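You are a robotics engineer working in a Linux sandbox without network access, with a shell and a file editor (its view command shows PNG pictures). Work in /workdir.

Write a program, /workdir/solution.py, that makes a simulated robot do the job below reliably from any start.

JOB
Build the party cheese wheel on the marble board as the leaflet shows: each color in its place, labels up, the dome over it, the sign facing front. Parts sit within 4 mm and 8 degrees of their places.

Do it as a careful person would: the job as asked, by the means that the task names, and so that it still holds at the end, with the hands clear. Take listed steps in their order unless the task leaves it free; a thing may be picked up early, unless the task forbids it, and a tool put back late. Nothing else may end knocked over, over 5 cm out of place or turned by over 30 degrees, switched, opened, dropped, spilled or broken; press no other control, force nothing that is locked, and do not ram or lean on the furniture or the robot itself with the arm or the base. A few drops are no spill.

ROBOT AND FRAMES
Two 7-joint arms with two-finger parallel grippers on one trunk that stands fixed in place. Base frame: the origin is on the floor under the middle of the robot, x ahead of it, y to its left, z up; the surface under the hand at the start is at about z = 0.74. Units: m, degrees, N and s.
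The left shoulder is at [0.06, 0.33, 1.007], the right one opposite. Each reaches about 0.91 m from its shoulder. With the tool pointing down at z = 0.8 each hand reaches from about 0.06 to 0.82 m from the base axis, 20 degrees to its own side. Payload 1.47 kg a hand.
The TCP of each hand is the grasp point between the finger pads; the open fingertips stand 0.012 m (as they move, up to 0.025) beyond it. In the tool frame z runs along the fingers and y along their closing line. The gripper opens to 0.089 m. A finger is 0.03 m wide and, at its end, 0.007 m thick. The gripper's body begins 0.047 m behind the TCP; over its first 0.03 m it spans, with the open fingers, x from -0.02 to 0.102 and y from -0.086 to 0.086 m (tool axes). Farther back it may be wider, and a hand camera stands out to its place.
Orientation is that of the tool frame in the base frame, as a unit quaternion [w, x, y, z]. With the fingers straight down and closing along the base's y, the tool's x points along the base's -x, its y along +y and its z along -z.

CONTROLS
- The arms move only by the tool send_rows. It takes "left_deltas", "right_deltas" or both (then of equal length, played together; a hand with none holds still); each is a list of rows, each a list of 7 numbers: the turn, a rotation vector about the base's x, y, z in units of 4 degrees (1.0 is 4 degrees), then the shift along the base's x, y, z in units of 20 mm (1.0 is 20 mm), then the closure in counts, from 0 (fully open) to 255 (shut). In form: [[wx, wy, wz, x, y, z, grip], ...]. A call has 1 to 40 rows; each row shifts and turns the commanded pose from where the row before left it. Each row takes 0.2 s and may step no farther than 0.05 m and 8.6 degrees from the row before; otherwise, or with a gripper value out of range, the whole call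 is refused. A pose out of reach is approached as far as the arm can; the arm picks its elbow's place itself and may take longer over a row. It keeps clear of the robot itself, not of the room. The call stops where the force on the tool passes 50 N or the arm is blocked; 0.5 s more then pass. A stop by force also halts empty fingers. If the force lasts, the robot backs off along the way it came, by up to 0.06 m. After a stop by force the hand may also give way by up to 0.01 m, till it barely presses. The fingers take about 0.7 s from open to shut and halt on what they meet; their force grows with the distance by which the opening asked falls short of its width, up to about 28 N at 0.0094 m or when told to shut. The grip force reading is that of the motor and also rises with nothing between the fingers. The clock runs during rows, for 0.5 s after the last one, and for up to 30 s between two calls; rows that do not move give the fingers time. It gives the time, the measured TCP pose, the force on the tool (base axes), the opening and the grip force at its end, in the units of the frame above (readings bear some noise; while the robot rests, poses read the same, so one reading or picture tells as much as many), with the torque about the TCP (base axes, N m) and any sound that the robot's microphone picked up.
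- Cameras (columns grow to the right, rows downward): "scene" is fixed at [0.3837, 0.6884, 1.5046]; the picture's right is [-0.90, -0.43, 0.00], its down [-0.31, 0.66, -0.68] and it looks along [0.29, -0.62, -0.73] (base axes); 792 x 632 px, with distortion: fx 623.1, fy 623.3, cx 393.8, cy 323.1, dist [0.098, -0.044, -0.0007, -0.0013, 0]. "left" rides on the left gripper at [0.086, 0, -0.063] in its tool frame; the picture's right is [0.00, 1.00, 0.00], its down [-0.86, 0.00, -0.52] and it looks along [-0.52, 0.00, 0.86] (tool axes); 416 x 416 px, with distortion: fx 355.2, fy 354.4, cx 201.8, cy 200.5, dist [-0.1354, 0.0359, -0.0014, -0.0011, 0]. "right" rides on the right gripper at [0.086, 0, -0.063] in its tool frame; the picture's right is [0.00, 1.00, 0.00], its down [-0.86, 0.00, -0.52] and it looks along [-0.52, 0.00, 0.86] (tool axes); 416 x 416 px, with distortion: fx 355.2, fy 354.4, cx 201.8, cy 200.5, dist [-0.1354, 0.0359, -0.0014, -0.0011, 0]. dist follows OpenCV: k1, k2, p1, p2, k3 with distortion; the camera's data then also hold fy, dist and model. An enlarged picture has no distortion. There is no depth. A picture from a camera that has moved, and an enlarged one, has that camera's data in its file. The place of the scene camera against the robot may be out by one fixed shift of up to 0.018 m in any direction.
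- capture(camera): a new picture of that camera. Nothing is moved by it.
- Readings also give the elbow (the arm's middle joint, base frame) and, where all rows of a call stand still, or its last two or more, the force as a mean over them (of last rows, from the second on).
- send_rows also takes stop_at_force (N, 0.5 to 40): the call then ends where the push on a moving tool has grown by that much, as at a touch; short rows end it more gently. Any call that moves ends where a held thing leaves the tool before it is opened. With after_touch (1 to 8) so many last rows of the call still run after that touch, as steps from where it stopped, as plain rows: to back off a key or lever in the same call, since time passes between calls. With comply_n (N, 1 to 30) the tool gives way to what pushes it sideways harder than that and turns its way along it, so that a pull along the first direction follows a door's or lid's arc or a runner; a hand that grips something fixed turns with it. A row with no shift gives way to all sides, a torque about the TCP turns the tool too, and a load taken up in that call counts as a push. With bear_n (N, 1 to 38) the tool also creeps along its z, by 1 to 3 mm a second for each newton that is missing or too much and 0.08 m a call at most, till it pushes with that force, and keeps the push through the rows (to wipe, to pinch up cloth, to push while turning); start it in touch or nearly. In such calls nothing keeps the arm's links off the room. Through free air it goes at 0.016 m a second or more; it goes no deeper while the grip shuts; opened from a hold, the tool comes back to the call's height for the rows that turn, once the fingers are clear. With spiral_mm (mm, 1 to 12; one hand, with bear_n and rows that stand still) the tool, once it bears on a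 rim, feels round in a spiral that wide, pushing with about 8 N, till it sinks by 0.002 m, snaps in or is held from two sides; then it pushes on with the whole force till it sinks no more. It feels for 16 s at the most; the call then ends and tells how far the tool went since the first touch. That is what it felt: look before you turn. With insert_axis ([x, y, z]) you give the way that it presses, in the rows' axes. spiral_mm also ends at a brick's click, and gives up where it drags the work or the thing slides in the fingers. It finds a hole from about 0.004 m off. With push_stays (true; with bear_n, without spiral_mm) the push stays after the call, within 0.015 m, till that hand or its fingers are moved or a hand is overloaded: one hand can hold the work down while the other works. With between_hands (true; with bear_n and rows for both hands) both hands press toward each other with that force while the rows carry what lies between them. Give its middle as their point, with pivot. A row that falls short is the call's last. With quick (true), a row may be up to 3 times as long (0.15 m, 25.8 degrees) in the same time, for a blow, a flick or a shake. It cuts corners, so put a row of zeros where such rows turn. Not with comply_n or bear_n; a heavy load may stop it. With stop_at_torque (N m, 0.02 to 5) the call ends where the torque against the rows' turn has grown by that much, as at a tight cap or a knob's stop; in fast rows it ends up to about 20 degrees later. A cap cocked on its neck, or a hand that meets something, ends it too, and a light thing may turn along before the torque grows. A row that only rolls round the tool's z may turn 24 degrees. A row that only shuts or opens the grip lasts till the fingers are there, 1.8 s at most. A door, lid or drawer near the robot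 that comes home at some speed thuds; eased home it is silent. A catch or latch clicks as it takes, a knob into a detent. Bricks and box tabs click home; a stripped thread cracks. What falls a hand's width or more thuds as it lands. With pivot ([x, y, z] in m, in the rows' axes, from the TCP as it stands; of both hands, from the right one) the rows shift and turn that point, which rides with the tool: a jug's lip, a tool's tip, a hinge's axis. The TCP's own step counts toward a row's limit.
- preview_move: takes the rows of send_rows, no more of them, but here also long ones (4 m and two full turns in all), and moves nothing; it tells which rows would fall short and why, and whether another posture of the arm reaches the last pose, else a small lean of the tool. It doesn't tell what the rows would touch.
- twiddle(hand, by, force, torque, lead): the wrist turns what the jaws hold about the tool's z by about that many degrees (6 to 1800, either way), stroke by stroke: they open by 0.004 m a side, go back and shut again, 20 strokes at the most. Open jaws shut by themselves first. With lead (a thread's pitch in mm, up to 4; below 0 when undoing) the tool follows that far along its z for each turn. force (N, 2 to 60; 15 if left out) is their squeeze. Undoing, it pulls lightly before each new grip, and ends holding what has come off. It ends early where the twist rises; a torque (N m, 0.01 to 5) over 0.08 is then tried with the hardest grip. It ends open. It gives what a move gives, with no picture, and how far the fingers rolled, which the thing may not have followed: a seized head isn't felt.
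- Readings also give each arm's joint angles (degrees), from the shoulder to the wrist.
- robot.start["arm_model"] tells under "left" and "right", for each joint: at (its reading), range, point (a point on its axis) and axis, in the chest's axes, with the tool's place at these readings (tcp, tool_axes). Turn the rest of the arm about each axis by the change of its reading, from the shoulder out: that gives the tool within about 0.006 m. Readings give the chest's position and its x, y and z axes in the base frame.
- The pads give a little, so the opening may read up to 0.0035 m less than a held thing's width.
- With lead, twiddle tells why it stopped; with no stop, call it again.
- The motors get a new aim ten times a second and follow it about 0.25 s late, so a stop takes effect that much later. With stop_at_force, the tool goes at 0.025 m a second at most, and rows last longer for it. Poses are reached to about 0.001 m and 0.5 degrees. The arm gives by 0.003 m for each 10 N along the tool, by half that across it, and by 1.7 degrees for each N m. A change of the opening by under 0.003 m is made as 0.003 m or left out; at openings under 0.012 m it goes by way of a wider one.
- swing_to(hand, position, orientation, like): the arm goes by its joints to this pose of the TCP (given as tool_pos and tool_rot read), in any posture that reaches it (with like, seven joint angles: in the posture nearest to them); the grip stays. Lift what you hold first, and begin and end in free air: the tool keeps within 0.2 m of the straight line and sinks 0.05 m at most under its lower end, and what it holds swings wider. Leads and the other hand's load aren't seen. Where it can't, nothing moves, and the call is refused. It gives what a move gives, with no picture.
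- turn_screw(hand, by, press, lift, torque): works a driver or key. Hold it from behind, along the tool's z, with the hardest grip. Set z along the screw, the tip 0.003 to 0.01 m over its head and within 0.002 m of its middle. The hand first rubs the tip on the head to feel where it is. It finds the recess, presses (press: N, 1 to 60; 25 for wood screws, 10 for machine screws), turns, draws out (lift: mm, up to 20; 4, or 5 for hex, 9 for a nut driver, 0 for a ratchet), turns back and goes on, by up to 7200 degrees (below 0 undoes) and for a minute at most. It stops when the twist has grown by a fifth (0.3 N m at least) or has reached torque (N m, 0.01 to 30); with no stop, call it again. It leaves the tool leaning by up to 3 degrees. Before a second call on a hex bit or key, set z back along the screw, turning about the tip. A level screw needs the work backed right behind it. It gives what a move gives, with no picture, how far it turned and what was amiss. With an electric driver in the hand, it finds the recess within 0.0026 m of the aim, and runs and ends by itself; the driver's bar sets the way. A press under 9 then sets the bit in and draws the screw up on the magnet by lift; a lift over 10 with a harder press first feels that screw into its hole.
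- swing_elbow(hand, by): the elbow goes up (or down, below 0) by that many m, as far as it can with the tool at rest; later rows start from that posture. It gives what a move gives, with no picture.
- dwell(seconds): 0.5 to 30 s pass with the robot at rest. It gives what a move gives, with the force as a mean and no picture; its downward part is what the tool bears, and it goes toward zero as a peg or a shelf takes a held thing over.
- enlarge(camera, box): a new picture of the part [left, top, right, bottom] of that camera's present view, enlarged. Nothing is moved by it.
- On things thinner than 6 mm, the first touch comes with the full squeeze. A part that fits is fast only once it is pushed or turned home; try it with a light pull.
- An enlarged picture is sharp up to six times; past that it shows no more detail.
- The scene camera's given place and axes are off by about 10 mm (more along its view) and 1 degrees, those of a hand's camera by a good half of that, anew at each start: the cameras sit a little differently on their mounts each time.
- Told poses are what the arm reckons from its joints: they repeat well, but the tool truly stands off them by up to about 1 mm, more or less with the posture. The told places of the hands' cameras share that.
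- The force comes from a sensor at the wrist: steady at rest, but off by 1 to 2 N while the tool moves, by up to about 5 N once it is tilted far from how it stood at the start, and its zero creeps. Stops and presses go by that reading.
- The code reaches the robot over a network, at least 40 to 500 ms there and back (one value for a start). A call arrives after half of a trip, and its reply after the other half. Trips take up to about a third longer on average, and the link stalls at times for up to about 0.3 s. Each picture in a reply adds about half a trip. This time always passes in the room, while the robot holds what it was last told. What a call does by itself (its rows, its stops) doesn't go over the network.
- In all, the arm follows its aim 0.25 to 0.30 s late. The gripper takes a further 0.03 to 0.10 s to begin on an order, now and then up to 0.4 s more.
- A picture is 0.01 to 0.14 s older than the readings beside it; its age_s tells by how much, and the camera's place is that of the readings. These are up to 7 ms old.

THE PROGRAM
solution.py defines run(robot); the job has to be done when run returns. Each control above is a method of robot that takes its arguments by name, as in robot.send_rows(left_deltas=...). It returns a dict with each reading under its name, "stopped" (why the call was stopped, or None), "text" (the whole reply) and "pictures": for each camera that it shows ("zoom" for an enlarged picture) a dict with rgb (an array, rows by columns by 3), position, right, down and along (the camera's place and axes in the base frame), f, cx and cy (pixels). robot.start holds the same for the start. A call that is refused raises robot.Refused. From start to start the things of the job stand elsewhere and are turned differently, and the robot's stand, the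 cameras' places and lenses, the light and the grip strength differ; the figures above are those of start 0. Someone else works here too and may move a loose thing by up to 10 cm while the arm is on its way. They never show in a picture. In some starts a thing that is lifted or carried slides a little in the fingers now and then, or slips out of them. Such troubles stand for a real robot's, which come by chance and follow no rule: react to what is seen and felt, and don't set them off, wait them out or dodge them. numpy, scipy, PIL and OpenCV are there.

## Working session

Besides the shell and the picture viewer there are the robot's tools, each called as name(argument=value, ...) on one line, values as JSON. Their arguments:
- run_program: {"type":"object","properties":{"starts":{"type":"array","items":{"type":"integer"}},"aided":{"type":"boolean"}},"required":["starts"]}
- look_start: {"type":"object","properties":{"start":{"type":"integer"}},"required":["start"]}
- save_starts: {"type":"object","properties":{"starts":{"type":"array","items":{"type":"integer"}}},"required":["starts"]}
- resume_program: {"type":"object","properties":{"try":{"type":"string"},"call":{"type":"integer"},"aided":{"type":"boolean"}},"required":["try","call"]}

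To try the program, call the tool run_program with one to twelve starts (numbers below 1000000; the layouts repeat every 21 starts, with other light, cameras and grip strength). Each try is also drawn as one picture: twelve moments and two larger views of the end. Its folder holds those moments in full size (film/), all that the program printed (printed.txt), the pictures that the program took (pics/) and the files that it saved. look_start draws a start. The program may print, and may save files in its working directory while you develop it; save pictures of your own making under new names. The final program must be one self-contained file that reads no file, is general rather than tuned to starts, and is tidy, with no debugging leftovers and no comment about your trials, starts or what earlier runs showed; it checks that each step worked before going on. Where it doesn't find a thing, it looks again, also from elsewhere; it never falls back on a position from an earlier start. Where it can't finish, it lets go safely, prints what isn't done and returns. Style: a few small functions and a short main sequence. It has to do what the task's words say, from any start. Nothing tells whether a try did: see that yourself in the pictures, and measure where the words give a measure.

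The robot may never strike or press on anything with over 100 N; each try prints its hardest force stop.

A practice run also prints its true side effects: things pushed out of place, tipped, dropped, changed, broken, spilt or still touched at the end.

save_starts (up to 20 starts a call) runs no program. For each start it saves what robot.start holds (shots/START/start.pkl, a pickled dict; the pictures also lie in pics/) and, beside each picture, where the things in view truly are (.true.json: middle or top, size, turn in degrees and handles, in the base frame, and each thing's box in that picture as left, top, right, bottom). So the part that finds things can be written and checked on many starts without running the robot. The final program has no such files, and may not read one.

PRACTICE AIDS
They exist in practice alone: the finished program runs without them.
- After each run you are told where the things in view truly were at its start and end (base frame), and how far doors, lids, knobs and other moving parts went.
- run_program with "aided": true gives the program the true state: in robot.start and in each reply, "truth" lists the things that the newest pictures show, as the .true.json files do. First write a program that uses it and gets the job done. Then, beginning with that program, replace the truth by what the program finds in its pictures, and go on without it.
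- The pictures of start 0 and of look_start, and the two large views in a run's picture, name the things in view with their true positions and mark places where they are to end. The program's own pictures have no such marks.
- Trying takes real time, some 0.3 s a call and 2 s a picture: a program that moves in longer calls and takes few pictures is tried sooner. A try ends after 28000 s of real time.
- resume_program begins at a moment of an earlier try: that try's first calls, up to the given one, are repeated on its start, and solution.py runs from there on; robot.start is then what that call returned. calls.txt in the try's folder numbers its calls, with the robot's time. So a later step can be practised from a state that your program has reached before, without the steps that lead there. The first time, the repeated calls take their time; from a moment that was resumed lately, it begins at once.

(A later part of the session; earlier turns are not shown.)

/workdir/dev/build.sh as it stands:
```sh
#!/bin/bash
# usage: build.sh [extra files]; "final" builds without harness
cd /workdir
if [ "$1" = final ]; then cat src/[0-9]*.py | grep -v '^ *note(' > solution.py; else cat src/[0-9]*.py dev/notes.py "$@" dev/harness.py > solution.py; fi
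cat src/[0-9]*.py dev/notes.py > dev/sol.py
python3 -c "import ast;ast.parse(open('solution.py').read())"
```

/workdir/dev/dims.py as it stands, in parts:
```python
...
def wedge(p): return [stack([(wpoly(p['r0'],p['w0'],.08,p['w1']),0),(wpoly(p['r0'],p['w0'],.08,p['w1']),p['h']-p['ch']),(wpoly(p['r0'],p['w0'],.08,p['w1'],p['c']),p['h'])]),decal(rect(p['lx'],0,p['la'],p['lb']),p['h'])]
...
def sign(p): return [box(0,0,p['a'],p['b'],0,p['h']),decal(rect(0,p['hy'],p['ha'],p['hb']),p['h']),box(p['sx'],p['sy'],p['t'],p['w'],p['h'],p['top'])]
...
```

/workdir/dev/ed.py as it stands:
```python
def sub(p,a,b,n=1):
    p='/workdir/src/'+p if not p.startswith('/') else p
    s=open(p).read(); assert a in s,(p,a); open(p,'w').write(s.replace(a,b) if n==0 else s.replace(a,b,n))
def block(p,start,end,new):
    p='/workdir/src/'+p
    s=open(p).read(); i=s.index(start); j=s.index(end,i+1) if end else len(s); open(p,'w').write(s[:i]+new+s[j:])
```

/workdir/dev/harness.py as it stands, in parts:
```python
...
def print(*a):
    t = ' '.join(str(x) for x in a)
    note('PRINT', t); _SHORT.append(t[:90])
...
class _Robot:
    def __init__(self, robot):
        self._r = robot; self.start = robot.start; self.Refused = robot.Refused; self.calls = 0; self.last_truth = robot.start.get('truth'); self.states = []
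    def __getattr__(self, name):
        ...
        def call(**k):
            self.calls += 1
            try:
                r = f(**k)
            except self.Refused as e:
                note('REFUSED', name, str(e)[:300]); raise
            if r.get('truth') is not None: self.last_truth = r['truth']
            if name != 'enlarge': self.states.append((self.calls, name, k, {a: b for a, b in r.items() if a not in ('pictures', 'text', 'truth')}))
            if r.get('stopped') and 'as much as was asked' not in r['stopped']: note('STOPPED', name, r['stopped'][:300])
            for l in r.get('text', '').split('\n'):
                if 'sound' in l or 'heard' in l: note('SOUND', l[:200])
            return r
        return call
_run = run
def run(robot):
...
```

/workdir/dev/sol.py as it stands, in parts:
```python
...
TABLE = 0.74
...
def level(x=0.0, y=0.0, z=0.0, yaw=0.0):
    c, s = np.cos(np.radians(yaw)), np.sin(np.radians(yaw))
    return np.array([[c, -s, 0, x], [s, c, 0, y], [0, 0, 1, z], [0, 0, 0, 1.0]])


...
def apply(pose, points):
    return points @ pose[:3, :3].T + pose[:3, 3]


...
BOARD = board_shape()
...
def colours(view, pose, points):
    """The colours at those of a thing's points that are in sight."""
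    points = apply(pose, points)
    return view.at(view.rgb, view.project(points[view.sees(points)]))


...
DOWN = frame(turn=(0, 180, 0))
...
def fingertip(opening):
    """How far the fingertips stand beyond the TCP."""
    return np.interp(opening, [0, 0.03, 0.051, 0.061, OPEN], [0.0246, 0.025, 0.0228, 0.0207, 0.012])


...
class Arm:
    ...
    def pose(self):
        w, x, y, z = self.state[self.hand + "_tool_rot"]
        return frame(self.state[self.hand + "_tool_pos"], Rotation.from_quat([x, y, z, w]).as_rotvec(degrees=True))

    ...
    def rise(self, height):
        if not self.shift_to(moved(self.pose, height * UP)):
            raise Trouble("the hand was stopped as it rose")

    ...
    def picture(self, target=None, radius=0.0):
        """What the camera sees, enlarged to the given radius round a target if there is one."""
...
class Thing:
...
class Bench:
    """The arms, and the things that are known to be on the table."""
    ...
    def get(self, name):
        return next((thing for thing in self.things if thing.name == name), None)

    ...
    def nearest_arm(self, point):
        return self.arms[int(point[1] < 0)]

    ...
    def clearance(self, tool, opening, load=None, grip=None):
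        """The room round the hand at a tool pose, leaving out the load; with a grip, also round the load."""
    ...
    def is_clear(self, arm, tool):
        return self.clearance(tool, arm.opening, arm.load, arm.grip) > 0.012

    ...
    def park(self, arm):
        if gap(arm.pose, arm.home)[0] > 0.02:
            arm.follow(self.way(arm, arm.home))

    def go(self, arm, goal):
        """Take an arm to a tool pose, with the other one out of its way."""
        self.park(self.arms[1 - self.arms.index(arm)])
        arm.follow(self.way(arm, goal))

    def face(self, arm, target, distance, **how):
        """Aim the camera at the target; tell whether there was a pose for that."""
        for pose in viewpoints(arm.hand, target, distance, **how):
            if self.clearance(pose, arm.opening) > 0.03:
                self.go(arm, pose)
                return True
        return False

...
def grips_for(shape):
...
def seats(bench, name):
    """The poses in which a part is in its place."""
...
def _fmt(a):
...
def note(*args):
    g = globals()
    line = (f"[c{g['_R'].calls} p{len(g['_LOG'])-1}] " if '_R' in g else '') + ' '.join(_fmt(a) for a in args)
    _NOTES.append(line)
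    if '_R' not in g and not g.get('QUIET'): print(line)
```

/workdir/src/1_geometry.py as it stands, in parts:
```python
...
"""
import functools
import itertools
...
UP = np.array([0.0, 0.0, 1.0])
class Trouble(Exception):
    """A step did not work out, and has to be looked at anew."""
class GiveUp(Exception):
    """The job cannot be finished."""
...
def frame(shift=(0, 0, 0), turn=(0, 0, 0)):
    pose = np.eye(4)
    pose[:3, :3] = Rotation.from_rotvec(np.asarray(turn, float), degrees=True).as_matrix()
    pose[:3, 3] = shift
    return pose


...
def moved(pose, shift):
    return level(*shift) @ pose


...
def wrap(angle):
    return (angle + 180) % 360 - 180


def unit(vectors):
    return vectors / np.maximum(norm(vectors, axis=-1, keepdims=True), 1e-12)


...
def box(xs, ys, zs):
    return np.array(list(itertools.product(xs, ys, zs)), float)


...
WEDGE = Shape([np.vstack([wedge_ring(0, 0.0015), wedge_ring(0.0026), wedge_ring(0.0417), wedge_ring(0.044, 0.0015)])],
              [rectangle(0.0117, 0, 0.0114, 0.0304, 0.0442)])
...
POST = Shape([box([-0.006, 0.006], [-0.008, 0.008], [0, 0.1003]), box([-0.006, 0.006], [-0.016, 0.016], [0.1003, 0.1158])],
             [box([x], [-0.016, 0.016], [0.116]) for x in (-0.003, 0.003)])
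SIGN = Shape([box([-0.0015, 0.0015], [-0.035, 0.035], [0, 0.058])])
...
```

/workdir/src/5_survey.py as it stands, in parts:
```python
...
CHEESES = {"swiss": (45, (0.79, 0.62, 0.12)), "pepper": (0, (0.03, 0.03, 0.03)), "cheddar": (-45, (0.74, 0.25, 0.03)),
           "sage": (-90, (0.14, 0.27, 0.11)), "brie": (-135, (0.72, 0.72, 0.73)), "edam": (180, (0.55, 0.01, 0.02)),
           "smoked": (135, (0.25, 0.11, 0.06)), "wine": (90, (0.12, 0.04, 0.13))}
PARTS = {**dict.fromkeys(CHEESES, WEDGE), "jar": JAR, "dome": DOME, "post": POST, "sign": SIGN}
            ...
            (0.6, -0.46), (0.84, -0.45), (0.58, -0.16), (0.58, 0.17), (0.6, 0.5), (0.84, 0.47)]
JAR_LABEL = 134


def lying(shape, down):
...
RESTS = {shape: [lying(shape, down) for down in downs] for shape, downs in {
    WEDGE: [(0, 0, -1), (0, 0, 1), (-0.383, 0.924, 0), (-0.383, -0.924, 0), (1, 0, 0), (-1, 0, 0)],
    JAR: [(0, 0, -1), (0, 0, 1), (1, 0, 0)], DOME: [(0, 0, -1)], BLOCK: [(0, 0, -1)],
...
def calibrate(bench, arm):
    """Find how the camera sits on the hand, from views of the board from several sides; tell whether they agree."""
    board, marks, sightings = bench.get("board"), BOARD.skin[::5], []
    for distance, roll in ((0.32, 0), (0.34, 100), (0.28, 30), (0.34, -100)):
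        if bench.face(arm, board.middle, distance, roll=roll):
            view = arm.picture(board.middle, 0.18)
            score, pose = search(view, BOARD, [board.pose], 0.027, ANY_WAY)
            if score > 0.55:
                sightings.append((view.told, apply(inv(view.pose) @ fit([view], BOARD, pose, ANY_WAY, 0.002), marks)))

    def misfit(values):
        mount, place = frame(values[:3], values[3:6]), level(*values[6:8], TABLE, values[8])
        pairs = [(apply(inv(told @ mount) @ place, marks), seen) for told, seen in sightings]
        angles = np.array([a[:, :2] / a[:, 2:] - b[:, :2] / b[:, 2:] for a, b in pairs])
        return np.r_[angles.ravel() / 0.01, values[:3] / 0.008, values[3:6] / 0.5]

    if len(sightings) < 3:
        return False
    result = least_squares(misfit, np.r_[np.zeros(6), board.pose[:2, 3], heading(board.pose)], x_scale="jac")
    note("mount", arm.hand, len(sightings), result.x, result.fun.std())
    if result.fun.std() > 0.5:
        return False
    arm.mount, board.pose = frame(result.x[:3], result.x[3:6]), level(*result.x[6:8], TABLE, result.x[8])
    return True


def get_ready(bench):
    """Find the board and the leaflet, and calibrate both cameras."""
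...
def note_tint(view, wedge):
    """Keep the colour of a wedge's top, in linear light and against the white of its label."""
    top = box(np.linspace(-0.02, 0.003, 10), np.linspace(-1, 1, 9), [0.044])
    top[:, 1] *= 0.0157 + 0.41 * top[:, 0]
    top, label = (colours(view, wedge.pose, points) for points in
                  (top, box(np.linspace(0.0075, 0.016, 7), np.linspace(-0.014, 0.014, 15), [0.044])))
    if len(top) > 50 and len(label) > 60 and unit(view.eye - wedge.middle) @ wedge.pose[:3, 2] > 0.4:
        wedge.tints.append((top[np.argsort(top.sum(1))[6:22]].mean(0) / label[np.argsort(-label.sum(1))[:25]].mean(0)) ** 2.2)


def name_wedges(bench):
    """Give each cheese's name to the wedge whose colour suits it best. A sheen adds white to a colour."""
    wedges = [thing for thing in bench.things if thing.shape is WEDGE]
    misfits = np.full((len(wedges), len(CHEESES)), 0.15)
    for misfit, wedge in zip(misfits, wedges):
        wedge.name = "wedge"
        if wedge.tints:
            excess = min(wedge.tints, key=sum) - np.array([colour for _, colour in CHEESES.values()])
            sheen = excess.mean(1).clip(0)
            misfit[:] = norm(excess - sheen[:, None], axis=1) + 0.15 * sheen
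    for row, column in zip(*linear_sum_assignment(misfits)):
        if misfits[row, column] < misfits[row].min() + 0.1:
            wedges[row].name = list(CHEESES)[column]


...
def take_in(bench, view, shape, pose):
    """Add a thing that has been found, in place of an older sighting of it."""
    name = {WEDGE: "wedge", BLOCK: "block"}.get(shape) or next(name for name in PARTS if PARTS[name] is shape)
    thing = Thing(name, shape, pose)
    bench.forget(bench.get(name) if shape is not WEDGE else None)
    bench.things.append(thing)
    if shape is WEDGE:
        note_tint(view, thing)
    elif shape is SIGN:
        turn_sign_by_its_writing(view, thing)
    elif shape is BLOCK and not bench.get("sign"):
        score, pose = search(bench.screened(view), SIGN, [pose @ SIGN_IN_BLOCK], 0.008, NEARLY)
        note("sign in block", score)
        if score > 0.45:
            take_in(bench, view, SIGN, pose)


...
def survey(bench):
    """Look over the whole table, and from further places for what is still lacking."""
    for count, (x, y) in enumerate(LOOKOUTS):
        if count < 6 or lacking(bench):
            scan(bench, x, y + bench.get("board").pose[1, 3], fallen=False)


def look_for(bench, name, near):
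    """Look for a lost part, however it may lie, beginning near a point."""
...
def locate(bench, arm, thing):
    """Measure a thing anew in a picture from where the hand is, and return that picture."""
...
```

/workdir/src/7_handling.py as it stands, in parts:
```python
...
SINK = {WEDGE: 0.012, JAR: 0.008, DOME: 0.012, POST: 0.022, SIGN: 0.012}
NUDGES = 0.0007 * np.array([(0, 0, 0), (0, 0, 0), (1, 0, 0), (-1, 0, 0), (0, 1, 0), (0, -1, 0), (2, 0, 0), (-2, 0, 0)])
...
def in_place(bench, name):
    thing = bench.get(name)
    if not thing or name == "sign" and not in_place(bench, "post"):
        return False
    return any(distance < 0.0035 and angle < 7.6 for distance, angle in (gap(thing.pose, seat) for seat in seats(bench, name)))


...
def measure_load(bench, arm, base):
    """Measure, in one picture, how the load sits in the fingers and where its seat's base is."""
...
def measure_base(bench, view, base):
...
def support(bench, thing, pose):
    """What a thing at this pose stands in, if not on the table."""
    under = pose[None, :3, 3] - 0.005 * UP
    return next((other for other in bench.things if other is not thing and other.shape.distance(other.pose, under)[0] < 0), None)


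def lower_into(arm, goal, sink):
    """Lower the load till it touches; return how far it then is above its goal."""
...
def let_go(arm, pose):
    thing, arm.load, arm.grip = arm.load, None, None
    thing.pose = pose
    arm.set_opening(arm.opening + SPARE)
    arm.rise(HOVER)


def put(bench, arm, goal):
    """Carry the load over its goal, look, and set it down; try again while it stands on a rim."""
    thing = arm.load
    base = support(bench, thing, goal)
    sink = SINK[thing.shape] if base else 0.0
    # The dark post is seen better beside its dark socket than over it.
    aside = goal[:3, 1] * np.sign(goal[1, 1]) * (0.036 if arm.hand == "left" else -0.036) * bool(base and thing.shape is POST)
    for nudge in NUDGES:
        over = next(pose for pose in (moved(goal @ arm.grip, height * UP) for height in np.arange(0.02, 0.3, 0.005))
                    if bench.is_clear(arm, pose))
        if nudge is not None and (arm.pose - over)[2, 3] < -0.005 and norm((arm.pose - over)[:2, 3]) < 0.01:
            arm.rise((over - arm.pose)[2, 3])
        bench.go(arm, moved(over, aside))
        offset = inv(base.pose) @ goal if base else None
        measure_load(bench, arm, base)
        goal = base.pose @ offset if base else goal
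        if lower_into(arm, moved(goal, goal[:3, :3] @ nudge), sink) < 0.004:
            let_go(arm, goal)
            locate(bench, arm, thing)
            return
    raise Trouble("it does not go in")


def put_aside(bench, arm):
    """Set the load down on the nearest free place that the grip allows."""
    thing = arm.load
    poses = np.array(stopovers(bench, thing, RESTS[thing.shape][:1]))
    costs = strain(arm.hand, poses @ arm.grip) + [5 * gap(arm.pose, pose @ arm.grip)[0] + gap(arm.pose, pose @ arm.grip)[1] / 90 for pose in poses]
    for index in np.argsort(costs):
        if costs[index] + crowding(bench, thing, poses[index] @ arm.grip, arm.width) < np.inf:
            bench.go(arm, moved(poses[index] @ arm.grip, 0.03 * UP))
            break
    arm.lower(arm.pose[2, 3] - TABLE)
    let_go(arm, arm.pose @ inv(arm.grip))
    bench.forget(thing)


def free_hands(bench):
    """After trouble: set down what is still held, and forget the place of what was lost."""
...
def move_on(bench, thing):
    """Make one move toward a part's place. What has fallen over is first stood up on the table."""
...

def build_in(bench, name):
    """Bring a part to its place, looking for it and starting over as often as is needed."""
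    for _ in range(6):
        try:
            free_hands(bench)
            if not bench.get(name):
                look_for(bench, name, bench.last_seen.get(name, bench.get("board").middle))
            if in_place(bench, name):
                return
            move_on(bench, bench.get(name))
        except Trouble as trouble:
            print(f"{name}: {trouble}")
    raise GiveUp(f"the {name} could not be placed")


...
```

View /tmp/w.png

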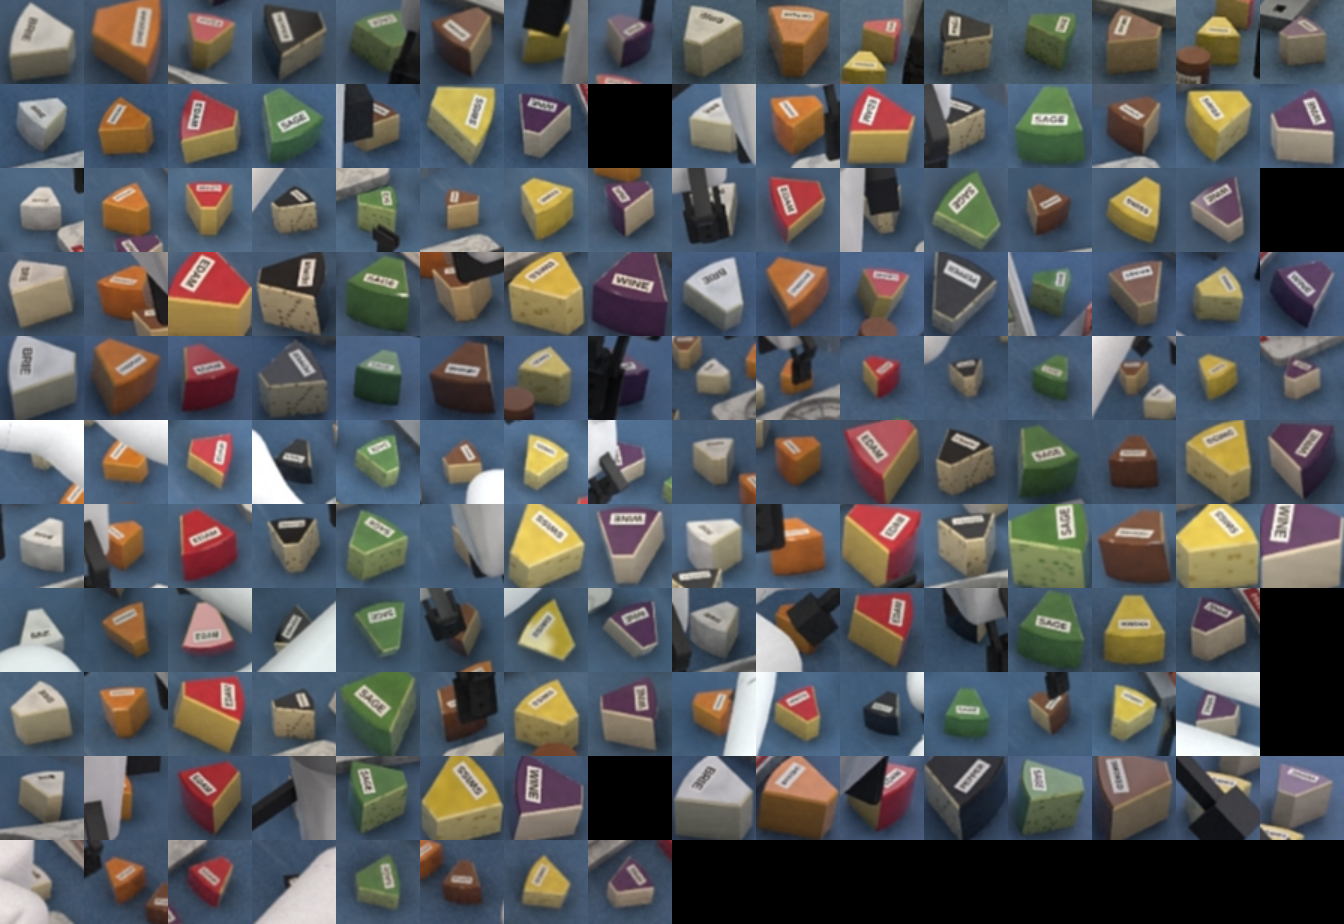

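```bash
cd /workdir/dev && python3 - <<'E'
from ed import *
f='5_survey.py'
sub(f,'''    for distance, roll in ((0.32, 0), (0.34, 100), (0.28, 30), (0.34, -100)):
        if bench.face(arm, board.middle, distance, roll=roll):
''','''    for distance, roll, slant in ((0.32, 0, 0), (0.34, 100, 0), (0.3, 50, 32), (0.26, 0, 40), (0.3, -50, 32), (0.34, -100, 0)):
        if bench.face(arm, board.middle, distance, roll=roll, slants=range(slant, 60, 8)):
''')
sub(f,"if len(sightings) < 3:","if len(sightings) < 4:")
sub(f,"WEDGE: [(0, 0, -1), (0, 0, 1), (-0.383, 0.924, 0), (-0.383, -0.924, 0), (1, 0, 0), (-1, 0, 0)],","WEDGE: [(0, 0, -1), (-0.383, 0.924, 0), (-0.383, -0.924, 0), (1, 0, 0), (-1, 0, 0)],")
sub(f,'''def name_wedges(bench):''','''def turn_wedge_by_its_label(view, wedge):
    """A wedge has the same outline either way up; its top is the side with writing on it."""
    label = colours(view, wedge.pose, LABEL).sum(1)
    note("label", len(label), np.percentile(label, [8, 90]) if len(label) else 0)
    if len(label) > 60 and unit(view.eye - wedge.middle) @ wedge.pose[:3, 2] > 0.2:
        if np.percentile(label, 8) > 0.85 * np.percentile(label, 90):
            wedge.pose = wedge.pose @ FLIP


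def name_wedges(bench):''')
sub(f,"JAR_LABEL = 134","JAR_LABEL = 134\nLABEL = box(np.linspace(0.0075, 0.016, 7), np.linspace(-0.014, 0.014, 15), [0.044])\nFLIP = frame((0, 0, 0.044), (180, 0, 0))")
sub(f,'''    top, label = (colours(view, wedge.pose, points) for points in
                  (top, box(np.linspace(0.0075, 0.016, 7), np.linspace(-0.014, 0.014, 15), [0.044])))
''','''    top, label = colours(view, wedge.pose, top), colours(view, wedge.pose, LABEL)
''')
sub(f,'''    if shape is WEDGE:
        note_tint(view, thing)
    elif shape is SIGN:''','''    if shape is WEDGE:
        turn_wedge_by_its_label(view, thing)
        note_tint(view, thing)
    elif shape is SIGN:''')
f='7_handling.py'
block(f,'def put(bench','def put_aside','''def put(bench, arm, goal):
    """Carry the load over its goal, look, and set it down; try again while it stands on a rim."""
    thing = arm.load
    base = support(bench, thing, goal)
    sink = SINK[thing.shape] if base else 0.0
    # The dark post is seen better beside its dark socket than over it.
    aside = goal[:3, 1] * np.sign(goal[1, 1]) * (0.036 if arm.hand == "left" else -0.036) * bool(base and thing.shape is POST)
    for nudge in NUDGES:
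        over = next(pose for pose in (moved(goal @ arm.grip, height * UP) for height in np.arange(0.02, 0.3, 0.005))
                    if bench.is_clear(arm, pose))
        bench.go(arm, moved(over, aside))
        offset = inv(base.pose) @ goal if base else None
        measure_load(bench, arm, base)
        goal = base.pose @ offset if base else goal
        if lower_into(arm, moved(goal, goal[:3, :3] @ nudge), sink) < 0.004:
            let_go(arm, goal)
            locate(bench, arm, thing)
            return
        arm.rise(0.015)
    raise Trouble("it does not go in")


''')
block(f,'def build_in',None,'''def review(bench):
    """Look at the board again, and forget whatever is no longer seen where it was put."""
    board, arm = bench.get("board"), bench.nearest_arm(bench.get("board").middle)
    seated = [bench.get(name) for name in PARTS if in_place(bench, name)]
    if bench.face(arm, board.middle + 0.04 * UP, 0.3, slants=range(8, 60, 8)):
        measure_base(bench, arm.picture(board.middle, 0.18), board)
        for thing in seated:
            with contextlib.suppress(Trouble):
                locate(bench, arm, thing)


def build_in(bench, name):
    """Bring a part to its place, looking for it and starting over as often as is needed."""
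    for _ in range(8):
        try:
            free_hands(bench)
            if not bench.get(name):
                look_for(bench, name, bench.last_seen.get(name, bench.get("board").middle))
            if not in_place(bench, name):
                move_on(bench, bench.get(name))
            if in_place(bench, name):
                return
        except Trouble as trouble:
            print(f"{name}: {trouble}")
    raise GiveUp(f"the {name} could not be placed")


def build(bench, names):
    """Place these parts in their order, till a last look finds them all in place."""
    for _ in range(3):
        for name in names:
            build_in(bench, name)
        review(bench)
        if all(in_place(bench, name) for name in names):
            return
    raise GiveUp("the parts do not stay in place")


def run(robot):
    bench = Bench(robot)
    try:
        get_ready(bench)
        survey(bench)
        build(bench, [*CHEESES, "jar"])
        build(bench, ["dome", "post", "sign"])
    except (Trouble, GiveUp) as trouble:
        print(f"Stopped: {trouble}.")
    with contextlib.suppress(Trouble):
        free_hands(bench)
    for arm in bench.arms:
        with contextlib.suppress(Trouble):
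            bench.park(arm)
    undone = [name for name in PARTS if not in_place(bench, name)]
    print("Not in place: " + ", ".join(undone) if undone else "The party wheel is built.")
''')
sub('1_geometry.py','import functools','import contextlib\nimport functools')
# harness: note true moves of things
sub('/workdir/dev/harness.py',"            if r.get('truth') is not None: self.last_truth = r['truth']\n","""            if r.get('truth') is not None:
                self.last_truth = r['truth']
                for t in r['truth']:
                    o = self.seen.get(t['name'])
                    if o and (norm(np.subtract(o['centre'], t['centre'])) > 0.0018 or abs(wrap(o['yaw'] - t['yaw'])) > 2.5):
                        note('   truth', t['name'][:8], o['centre'], o['yaw'], '->', t['centre'], t['yaw'], 'tilt', t['tilt'])
                    if not o or norm(np.subtract(o['centre'], t['centre'])) > 0.0018 or abs(wrap(o['yaw'] - t['yaw'])) > 2.5: self.seen[t['name']] = t
""")
sub('/workdir/dev/harness.py',"self.states = []","self.states = []; self.seen = {t['name']: t for t in robot.start.get('truth') or []}")
E
./build.sh
```

```text
(no output)
```

run_program(starts=[0], aided=true)

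```text
start 0: the program ran to its end; ended at 606 s after 396 calls; force stops 0; side effects: none; picture: runs/012_start0/film.png
truly, at the start (base frame, m): edam cheese piece middle [0.631, -0.155, 0.762], turned 6.0 degrees; brie cheese piece middle [0.638, 0.313, 0.762], turned 101.0 degrees; sage cheese piece middle [0.467, -0.08, 0.762], turned 45.0 degrees; cheddar cheese piece middle [0.552, 0.412, 0.762], turned -73.0 degrees; pepper cheese piece middle [0.491, 0.214, 0.762], turned 127.0 degrees; swiss cheese piece middle [0.515, -0.24, 0.762], turned -141.0 degrees; wine cheese piece middle [0.663, -0.283, 0.762], turned -113.0 degrees; smoked cheese piece middle [0.715, 0.159, 0.762], turned 162.0 degrees; fig jam jar middle [0.597, -0.366, 0.772], turned -75.0 degrees; cheese dome middle [0.8, 0.36, 0.794], turned -89.0 degrees; sign post middle [0.657, -0.347, 0.798], turned -152.0 degrees; wheel price sign middle [0.78, -0.335, 0.779], turned -94.0 degrees; marble board middle [0.668, 0.005, 0.763], turned -90.0 degrees
truly, at the end (base frame, m): edam cheese piece middle [0.596, 0.005, 0.782], turned -90.0 degrees; brie cheese piece middle [0.612, -0.034, 0.782], turned -45.0 degrees; sage cheese piece middle [0.651, -0.049, 0.782], turned 0.0 degrees; cheddar cheese piece middle [0.689, -0.033, 0.782], turned 44.0 degrees; pepper cheese piece middle [0.705, 0.006, 0.782], turned 90.0 degrees; swiss cheese piece middle [0.689, 0.044, 0.782], turned 135.0 degrees; smoked cheese piece middle [0.612, 0.043, 0.782], turned -135.0 degrees; cheese dome middle [0.8, 0.36, 0.794], turned -89.0 degrees; wheel price sign middle [0.78, -0.335, 0.779], turned -94.0 degrees
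wine: no grip takes it there | wine: no grip takes it there | wine: no grip takes it there | wine: no grip takes it there | wine: no grip takes it there | wine: no grip takes it there | Stopped: the wine could not be placed. | Not in place: wine, jar, dome, post, sign
```

```bash
cd /workdir; cut -c1-170 runs/012_start0/notes.txt | grep -v identified | sed -n 1,140p
```

```text
[c35 p5] mount right 5 [0.0041, -0.0085, 0.0045, -0.0283, -0.192, -0.1616, 0.6508, 0.0058, -0.3449] 0.07886
[c64 p10] mount left 5 [-0.0009, -0.0006, -0.0046, -0.3778, 0.1387, -0.2176, 0.65, 0.0051, -0.3376] 0.06863
[c69 p11] leaflet 0.9517 <847.8 -60.7 739.8 yaw 1.0 tilt 0.1>
[c76 p14] label 105 [381.3613, 570.1475]
[c77 p15] label 105 [341.0925, 555.206]
[c78 p16] label 105 [325.5749, 528.7587]
[c79 p17] label 105 [199.9404, 531.0673]
[c90 p20] label 105 [326.4991, 571.9924]
[c91 p21] label 105 [307.6449, 620.7838]
[c99 p25] label 105 [307.8887, 614.8156]
[c111 p27] sign in block 0.8847
[c113 p29] label 105 [292.7253, 691.7104]
[c119 p31] plan swiss right 1 5.431 12 0.053 <506.0 -242.9 785.8 yaw -73.5 lean 30/0> <688.4 43.1 760.0 yaw 44.7 tilt 0.0>
[c125 p32] locate swiss 0.9434 <515.1 -240.7 739.9 yaw 129.1 tilt 0.1>
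[c131 p33] locate swiss 0.9373 <515.0 -240.6 739.9 yaw 129.0 tilt 0.0>
[c136 p33] gripped swiss 0.0528 0.053
[c137 p33]    truth swiss ch [0.515, -0.24, 0.762] -141 -> [0.514, -0.241, 0.792] -141 tilt 0
[c138 p33]    truth swiss ch [0.514, -0.241, 0.792] -141 -> [0.514, -0.241, 0.822] -141 tilt 0
[c139 p33]    truth swiss ch [0.514, -0.241, 0.822] -141 -> [0.577, -0.143, 0.822] -170 tilt 0
[c140 p33]    truth swiss ch [0.577, -0.143, 0.822] -170 -> [0.636, -0.044, 0.822] 161 tilt 0
[c141 p33]    truth swiss ch [0.636, -0.044, 0.822] 161 -> [0.689, 0.042, 0.822] 135 tilt 0
[c142 p33]    truth swiss ch [0.689, 0.042, 0.822] 135 -> [0.689, 0.043, 0.807] 135 tilt 0
[c144 p34] in hand swiss 0.8854 [-0.9844, -0.8961, 0.5393] [-0.4177, -0.1022, 0.1992]
[c144 p34] base board 0.9522 <649.5 6.5 740.0 yaw -0.3 tilt 0.0>
[c149 p34]    truth swiss ch [0.689, 0.043, 0.807] 135 -> [0.689, 0.043, 0.798] 135 tilt 1
[c154 p34]    truth swiss ch [0.689, 0.043, 0.798] 135 -> [0.689, 0.044, 0.782] 135 tilt 0
[c154 p34] lowered swiss -0.6931 [0.3, 0.2, 0.6]
[c157 p35] locate swiss 0.9016 <688.8 44.9 759.9 yaw 44.7 tilt 0.0>
[c157 p35] plan pepper right 1 5.599 184 0.052 <497.4 206.1 783.7 yaw -52.9 lean 30/-0> <703.5 6.2 760.0 yaw -0.3 tilt 0.0>
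[c163 p36] locate pepper 0.9634 <491.0 214.0 739.9 yaw 36.9 tilt 0.1>
[c169 p37] locate pepper 0.966 <490.8 214.1 739.6 yaw 36.9 tilt 0.1>
[c174 p37] gripped pepper 0.0516 0.052
[c175 p37]    truth pepper c [0.491, 0.214, 0.762] 127 -> [0.49, 0.214, 0.792] 127 tilt 0
[c176 p37]    truth pepper c [0.49, 0.214, 0.792] 127 -> [0.49, 0.215, 0.836] 127 tilt 0
[c177 p37]    truth pepper c [0.49, 0.215, 0.836] 127 -> [0.564, 0.142, 0.838] 114 tilt 0
[c178 p37]    truth pepper c [0.564, 0.142, 0.838] 114 -> [0.64, 0.067, 0.84] 101 tilt 0
[c179 p37]    truth pepper c [0.64, 0.067, 0.84] 101 -> [0.703, 0.008, 0.842] 90 tilt 0
[c180 p37]    truth pepper c [0.703, 0.008, 0.842] 90 -> [0.703, 0.006, 0.842] 90 tilt 0
[c181 p38] in hand pepper 0.874 [-0.1172, 0.4112, 0.781] [-0.5019, 0.5112, -0.3097]
[c181 p38] base board 0.9511 <650.1 5.6 739.8 yaw -0.3 tilt 0.0>
[c186 p38]    truth pepper c [0.703, 0.006, 0.842] 90 -> [0.704, 0.005, 0.798] 90 tilt 1
[c191 p38]    truth pepper c [0.704, 0.005, 0.798] 90 -> [0.705, 0.006, 0.782] 90 tilt 0
[c191 p38] lowered pepper -0.4432 [0.2, 0.2, 0.2]
[c194 p39] locate pepper 0.8505 <705.0 5.8 759.8 yaw -0.6 tilt 0.1>
[c194 p39] plan cheddar left 1 6.246 42 0.052 <548.9 424.9 783.7 yaw 107.1 lean 30/0> <688.1 -32.8 760.0 yaw -45.3 tilt 0.0>
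[c206 p40] locate cheddar 0.9203 <552.5 412.5 740.1 yaw -162.9 tilt 0.0>
[c212 p41] locate cheddar 0.9498 <552.6 412.3 740.1 yaw -163.0 tilt 0.0>
[c217 p41] gripped cheddar 0.0516 0.052
[c218 p41]    truth cheddar  [0.552, 0.412, 0.762] -73 -> [0.552, 0.412, 0.792] -72 tilt 1
[c219 p41]    truth cheddar  [0.552, 0.412, 0.792] -72 -> [0.553, 0.412, 0.852] -72 tilt 1
[c220 p41]    truth cheddar  [0.553, 0.412, 0.852] -72 -> [0.585, 0.316, 0.852] -47 tilt 1
[c221 p41]    truth cheddar  [0.585, 0.316, 0.852] -47 -> [0.616, 0.221, 0.852] -23 tilt 1
[c222 p41]    truth cheddar  [0.616, 0.221, 0.852] -23 -> [0.645, 0.129, 0.852] 3 tilt 0
[c223 p41]    truth cheddar  [0.645, 0.129, 0.852] 3 -> [0.667, 0.05, 0.852] 24 tilt 0
[c224 p41]    truth cheddar  [0.667, 0.05, 0.852] 24 -> [0.688, -0.032, 0.852] 45 tilt 0
[c225 p41]    truth cheddar  [0.688, -0.032, 0.852] 45 -> [0.688, -0.032, 0.837] 45 tilt 0
[c227 p42] in hand cheddar 0.8968 [-0.0052, 0.2552, 1.0016] [0.3081, -0.0954, 0.0199]
[c227 p42] base board 0.9303 <650.5 5.1 739.9 yaw -0.4 tilt 0.0>
[c229 p42]    truth cheddar  [0.688, -0.032, 0.837] 45 -> [0.688, -0.034, 0.837] 45 tilt 0
[c230 p42]    truth cheddar  [0.688, -0.034, 0.837] 45 -> [0.689, -0.032, 0.837] 45 tilt 0
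[c232 p42]    truth cheddar  [0.689, -0.032, 0.837] 45 -> [0.688, -0.033, 0.798] 45 tilt 0
[c234 p42]    truth cheddar  [0.688, -0.033, 0.798] 45 -> [0.689, -0.033, 0.782] 45 tilt 0
[c234 p42] lowered cheddar -0.005398 [0.4, -0.3, 1.0]
[c237 p43] locate cheddar 0.8688 <688.8 -33.4 759.9 yaw -46.0 tilt 0.0>
[c237 p43] plan sage left 1 4.386 66 0.052 <456.8 -89.1 785.2 yaw -135.6 lean 15/0> <650.1 -48.9 760.0 yaw -90.4 tilt 0.0>
[c242 p44] locate sage 0.9063 <466.9 -80.5 740.0 yaw -45.4 tilt 0.0>
[c246 p45] locate sage 0.9179 <466.9 -80.7 739.9 yaw -45.3 tilt 0.0>
[c251 p45] gripped sage 0.0516 0.052
[c252 p45]    truth sage che [0.467, -0.08, 0.762] 45 -> [0.467, -0.081, 0.792] 45 tilt 0
[c253 p45]    truth sage che [0.467, -0.081, 0.792] 45 -> [0.566, -0.064, 0.816] 21 tilt 0
[c254 p45]    truth sage che [0.566, -0.064, 0.816] 21 -> [0.649, -0.049, 0.836] 0 tilt 0
[c256 p46] in hand sage 0.884 [-0.7797, -0.0381, 0.2463] [-0.0248, -0.053, 0.1009]
[c256 p46] base board 0.9273 <650.8 4.7 740.0 yaw -0.4 tilt 0.0>
[c258 p46]    truth sage che [0.649, -0.049, 0.836] 0 -> [0.651, -0.049, 0.837] 0 tilt 0
[c259 p46]    truth sage che [0.651, -0.049, 0.837] 0 -> [0.649, -0.049, 0.836] 0 tilt 0
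[c261 p46]    truth sage che [0.649, -0.049, 0.836] 0 -> [0.65, -0.05, 0.798] 0 tilt 0
[c266 p46]    truth sage che [0.65, -0.05, 0.798] 0 -> [0.651, -0.05, 0.782] 0 tilt 0
[c266 p46] lowered sage -0.2496 [0.1, -0.4, 0.8]
[c269 p47] locate sage 0.8958 <650.9 -49.9 759.8 yaw -90.3 tilt 0.0>
[c269 p47] plan brie left 1 4.384 56 0.052 <640.3 301.0 785.3 yaw -78.9 lean 15/-0> <612.3 -33.2 760.0 yaw -135.4 tilt 0.0>
[c275 p48] locate brie 0.889 <638.5 312.8 740.1 yaw 11.1 tilt 0.0>
[c281 p49] locate brie 0.8766 <638.4 312.7 740.1 yaw 11.0 tilt 0.0>
[c286 p49] gripped brie 0.0516 0.052
[c287 p49]    truth brie che [0.638, 0.313, 0.762] 101 -> [0.638, 0.313, 0.792] 101 tilt 0
[c288 p49]    truth brie che [0.638, 0.313, 0.792] 101 -> [0.638, 0.313, 0.807] 101 tilt 0
[c289 p49]    truth brie che [0.638, 0.313, 0.807] 101 -> [0.636, 0.193, 0.818] 48 tilt 0
[c290 p49]    truth brie che [0.636, 0.193, 0.818] 48 -> [0.628, 0.08, 0.827] 2 tilt 0
[c291 p49]    truth brie che [0.628, 0.08, 0.827] 2 -> [0.613, -0.033, 0.837] -45 tilt 0
[c293 p50] in hand brie 0.7238 [0.2026, -0.6932, 0.0074] [0.3881, -0.1431, -0.2823]
[c293 p50] base board 0.95 <650.7 4.6 740.2 yaw -0.3 tilt 0.0>
[c298 p50]    truth brie che [0.613, -0.033, 0.837] -45 -> [0.613, -0.033, 0.798] -45 tilt 0
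[c300 p50]    truth brie che [0.613, -0.033, 0.798] -45 -> [0.612, -0.034, 0.782] -45 tilt 0
[c300 p50] lowered brie -0.1816 [0.0, 0.1, 0.2]
[c303 p51] locate brie 0.8141 <612.3 -33.6 759.9 yaw -135.6 tilt 0.0>
[c303 p51] plan edam right 1 4.514 58 0.052 <620.9 -155.2 781.7 yaw -174.2 lean -0/-0> <596.7 4.9 760.0 yaw 179.7 tilt 0.0>
[c316 p52] locate edam 0.9524 <630.5 -154.0 739.8 yaw -84.3 tilt 0.0>
[c322 p53] locate edam 0.9532 <630.4 -153.5 740.0 yaw -84.4 tilt 0.1>
[c327 p53] gripped edam 0.0516 0.052
[c328 p53]    truth edam che [0.631, -0.155, 0.762] 6 -> [0.631, -0.154, 0.792] 6 tilt 0
[c329 p53]    truth edam che [0.631, -0.154, 0.792] 6 -> [0.631, -0.154, 0.852] 6 tilt 0
[c330 p53]    truth edam che [0.631, -0.154, 0.852] 6 -> [0.616, -0.077, 0.852] -42 tilt 0
[c331 p53]    truth edam che [0.616, -0.077, 0.852] -42 -> [0.596, 0.005, 0.852] -90 tilt 0
[c332 p53]    truth edam che [0.596, 0.005, 0.852] -90 -> [0.596, 0.005, 0.838] -90 tilt 0
[c334 p54] in hand edam 0.912 [-0.9024, -1.3102, -0.6092] [0.1659, 0.3104, -0.4897]
[c334 p54] base board 0.8639 <651.2 6.2 740.1 yaw -0.3 tilt 0.0>
[c339 p54]    truth edam che [0.596, 0.005, 0.838] -90 -> [0.596, 0.004, 0.798] -90 tilt 0
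[c344 p54]    truth edam che [0.596, 0.004, 0.798] -90 -> [0.596, 0.005, 0.782] -90 tilt 0
[c344 p54] lowered edam 0.1611 [-0.1, -0.2, 0.9]
[c347 p55] locate edam 0.9625 <597.0 6.7 759.9 yaw 179.6 tilt 0.0>
[c347 p55] plan smoked left 1 4.587 68 0.052 <718.2 157.9 789.9 yaw 161.2 lean 15/0> <613.2 44.6 760.0 yaw 134.7 tilt 0.0>
[c360 p56] locate smoked 0.9772 <715.2 159.3 739.8 yaw 71.1 tilt 0.1>
[c366 p57] locate smoked 0.9583 <715.4 159.2 740.0 yaw 71.4 tilt 0.1>
[c371 p57] gripped smoked 0.0516 0.052
[c372 p57]    truth smoked c [0.715, 0.159, 0.762] 162 -> [0.716, 0.16, 0.792] 162 tilt 0
[c373 p57]    truth smoked c [0.716, 0.16, 0.792] 162 -> [0.716, 0.16, 0.836] 162 tilt 0
[c374 p57]    truth smoked c [0.716, 0.16, 0.836] 162 -> [0.659, 0.097, 0.839] -164 tilt 0
[c375 p57]    truth smoked c [0.659, 0.097, 0.839] -164 -> [0.613, 0.045, 0.842] -135 tilt 0
[c377 p58] in hand smoked 0.8054 [-0.6099, 0.2094, 0.2812] [0.0656, -0.0287, 0.0522]
[c377 p58] base board 0.9405 <650.2 4.6 740.1 yaw -0.4 tilt 0.0>
[c378 p58]    truth smoked c [0.613, 0.045, 0.842] -135 -> [0.613, 0.043, 0.842] -135 tilt 0
[c380 p58]    truth smoked c [0.613, 0.043, 0.842] -135 -> [0.612, 0.045, 0.841] -135 tilt 0
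[c382 p58]    truth smoked c [0.612, 0.045, 0.841] -135 -> [0.613, 0.044, 0.798] -135 tilt 0
[c385 p58]    truth smoked c [0.613, 0.044, 0.798] -135 -> [0.611, 0.044, 0.799] -135 tilt 0
[c386 p58]    truth smoked c [0.611, 0.044, 0.799] -135 -> [0.613, 0.043, 0.798] -135 tilt 0
[c387 p58]    truth smoked c [0.613, 0.043, 0.798] -135 -> [0.612, 0.043, 0.782] -135 tilt 0
[c387 p58] lowered smoked -0.1833 [-0.3, -0.1, 0.4]
[c390 p59] locate smoked 0.8836 <612.5 42.3 760.1 yaw 134.7 tilt 0.1>
[c390 p59] PRINT wine: no grip takes it there
[c390 p59] PRINT wine: no grip takes it there
[c390 p59] PRINT wine: no grip takes it there
[c390 p59] PRINT wine: no grip takes it there
[c390 p59] PRINT wine: no grip takes it there
[c390 p59] PRINT wine: no grip takes it there
[c390 p59] PRINT wine: no grip takes it there
[c390 p59] PRINT wine: no grip takes it there
[c390 p59] PRINT Stopped: the wine could not be placed.
[c396 p59] PRINT Not in place: wine, jar, dome, post, sign
[c396 p59] calls 396 pictures 60 cpu 57
```

View /workdir/runs/012_start0/film.png

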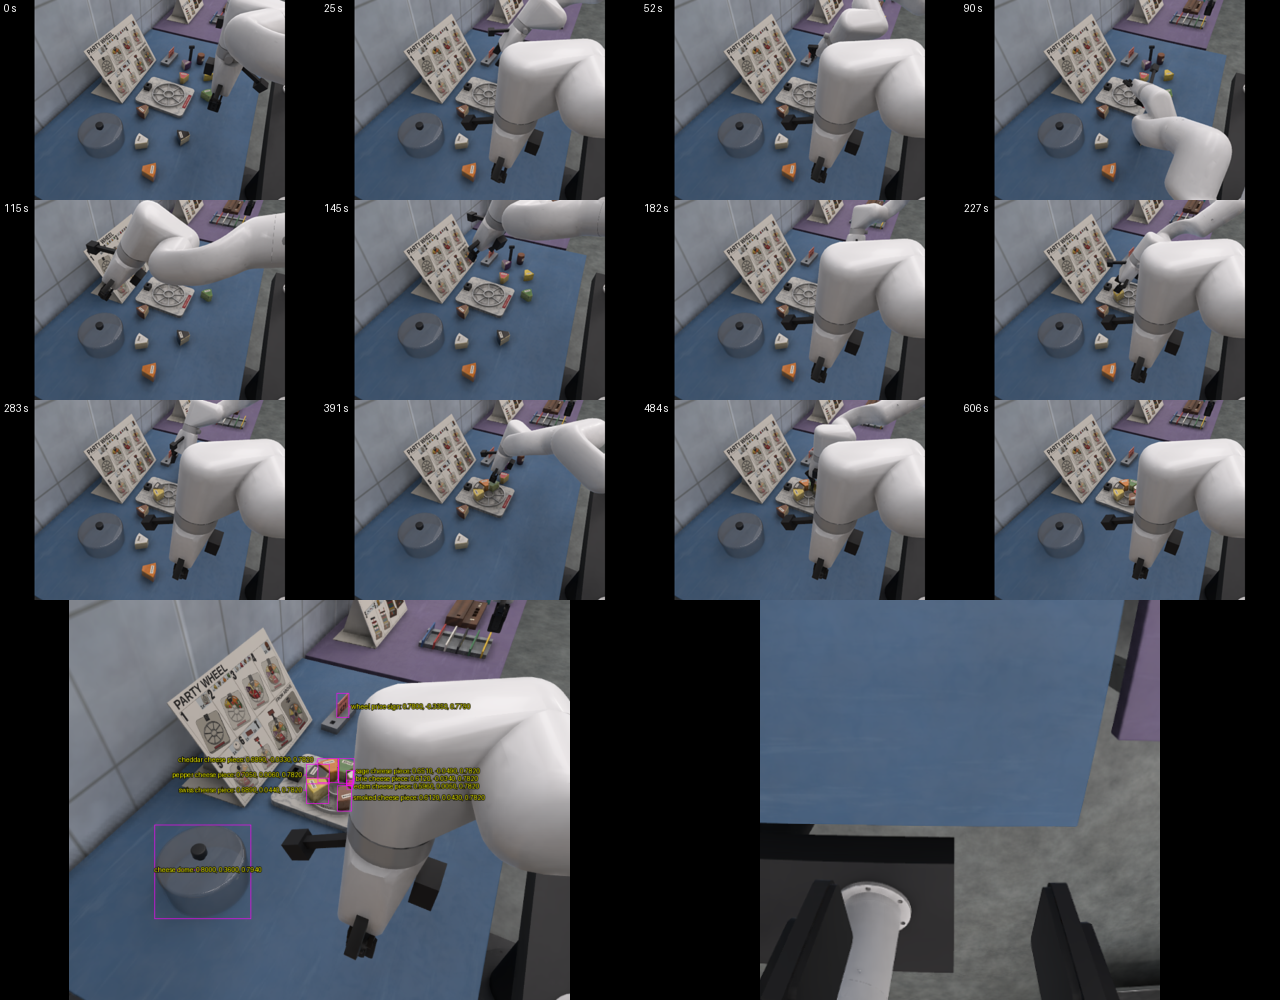

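```bash
cd /workdir/dev && cat > t_last.py <<'E'
from sol import *
import sol
class R: start={}
b=Bench(R); b.things=[Thing('board',BOARD,level(.65,0,TABLE))]
for n in list(CHEESES)[:7]: b.things.append(Thing(n,WEDGE,seats(b,n)[0]))
w=Thing('wine',WEDGE,seats(b,'wine')[0])
tip=fingertip(.052)
contact=box([0],[0],np.linspace(0.002,0.042,81))
for lean in (0,7.5,15,22.5,30,37.5,45):
    out=[]
    for aside in np.arange(-.015,.0151,.0015):
        best=None
        for z in np.arange(.044,.024,-.001):
            g=level(0,0,z,90)@DOWN@frame(turn=(0,lean,0))@level(aside,0,.006-tip)
            c=min(b.clearance(moved(w.pose@g,h*UP),o,w) for h,o in((0,.052),(0,.064)))
            if c<.0008: break
            x,_,al=apply(inv(g),contact).T
            best=(z,40*((abs(x)<.0135)&(al<tip-.001)).mean())
        if best and best[1]>4: out.append(f'{aside*1000:.1f}:z{best[0]*1000:.0f}/{best[1]:.1f}')
    print(lean,*out)
E
python3 t_last.py
```

```text
0
7.5
15
22.5
30
37.5 4.5:z44/4.4 6.0:z42/6.4 7.5:z42/6.4 9.0:z42/6.4 10.5:z42/4.9
45 6.0:z43/6.4 7.5:z41/8.4 9.0:z39/9.4 10.5:z39/7.4 12.0:z39/5.4
```

```bash
cd /workdir/dev && cat >> t_last.py <<'E'
print(len(grips_for(WEDGE)[0]))
for g,wd,c in zip(*grips_for(WEDGE)):
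    if wd!=.052 or g[2,2]>-.4: continue
    for h in np.arange(0,.0081,.001):
        if min(b.clearance(moved(w.pose@g,h*UP),o,w) for o in(.052,.064))>.0008:
            x,_,al=apply(inv(g),contact).T
            print(sol._fmt(w.pose@g),round(c,2),'raise',h*1000,'cov',round(40*((abs(x)<.0135)&(al<tip-.001)).mean(),1)); break
E
python3 t_last.py | tail -n +8; grep -n "fingertip\|0.0246" ../src/3_arm.py | head -3
```

```text
1592
<655.4 54.0 809.7 yaw 180.0 lean -45/0> 0.31 raise 8.0 cov 16.8
<644.6 54.0 809.7 yaw -0.0 lean -45/0> 0.31 raise 8.0 cov 16.8
<658.5 54.0 812.9 yaw 180.0 lean -45/0> 0.54 raise 8.0 cov 11.4
<641.5 54.0 812.9 yaw -0.0 lean -45/0> 0.54 raise 8.0 cov 11.4
<655.4 54.0 816.1 yaw 180.0 lean -45/0> 0.69 raise 1.0 cov 10.4
<644.6 54.0 816.1 yaw -0.0 lean -45/0> 0.69 raise 1.0 cov 10.4
<654.4 54.0 814.6 yaw 180.0 lean -30/0> 0.65 raise 6.0 cov 9.9
<645.6 54.0 814.6 yaw -0.0 lean -30/0> 0.65 raise 6.0 cov 9.9
<650.5 54.0 816.9 yaw 180.0 lean -30/0> 0.8 raise 6.0 cov 9.9
<649.5 54.0 816.9 yaw -0.0 lean -30/0> 0.8 raise 6.0 cov 9.9
<645.6 54.0 814.6 yaw 180.0 lean 30/0> 0.65 raise 6.0 cov 9.9
<654.4 54.0 814.6 yaw -0.0 lean 30/0> 0.65 raise 6.0 cov 9.9
<649.5 54.0 816.9 yaw 180.0 lean 30/0> 0.8 raise 6.0 cov 9.9
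<650.5 54.0 816.9 yaw -0.0 lean 30/0> 0.8 raise 6.0 cov 9.9
<644.6 54.0 809.7 yaw 180.0 lean 45/0> 0.31 raise 8.0 cov 16.8
<655.4 54.0 809.7 yaw -0.0 lean 45/0> 0.31 raise 8.0 cov 16.8
<641.5 54.0 812.9 yaw 180.0 lean 45/0> 0.54 raise 8.0 cov 11.4
<658.5 54.0 812.9 yaw -0.0 lean 45/0> 0.54 raise 8.0 cov 11.4
<644.6 54.0 816.1 yaw 180.0 lean 45/0> 0.69 raise 1.0 cov 10.4
<655.4 54.0 816.1 yaw -0.0 lean 45/0> 0.69 raise 1.0 cov 10.4
<640.1 54.0 814.1 yaw 180.0 lean 60/0> 0.93 raise 6.0 cov 9.4
<659.9 54.0 814.1 yaw -0.0 lean 60/0> 0.93 raise 6.0 cov 9.4
13:def fingertip(opening):
14:    """How far the fingertips stand beyond the TCP."""
15:    return np.interp(opening, [0, 0.03, 0.051, 0.061, OPEN], [0.0246, 0.025, 0.0228, 0.0207, 0.012])
```

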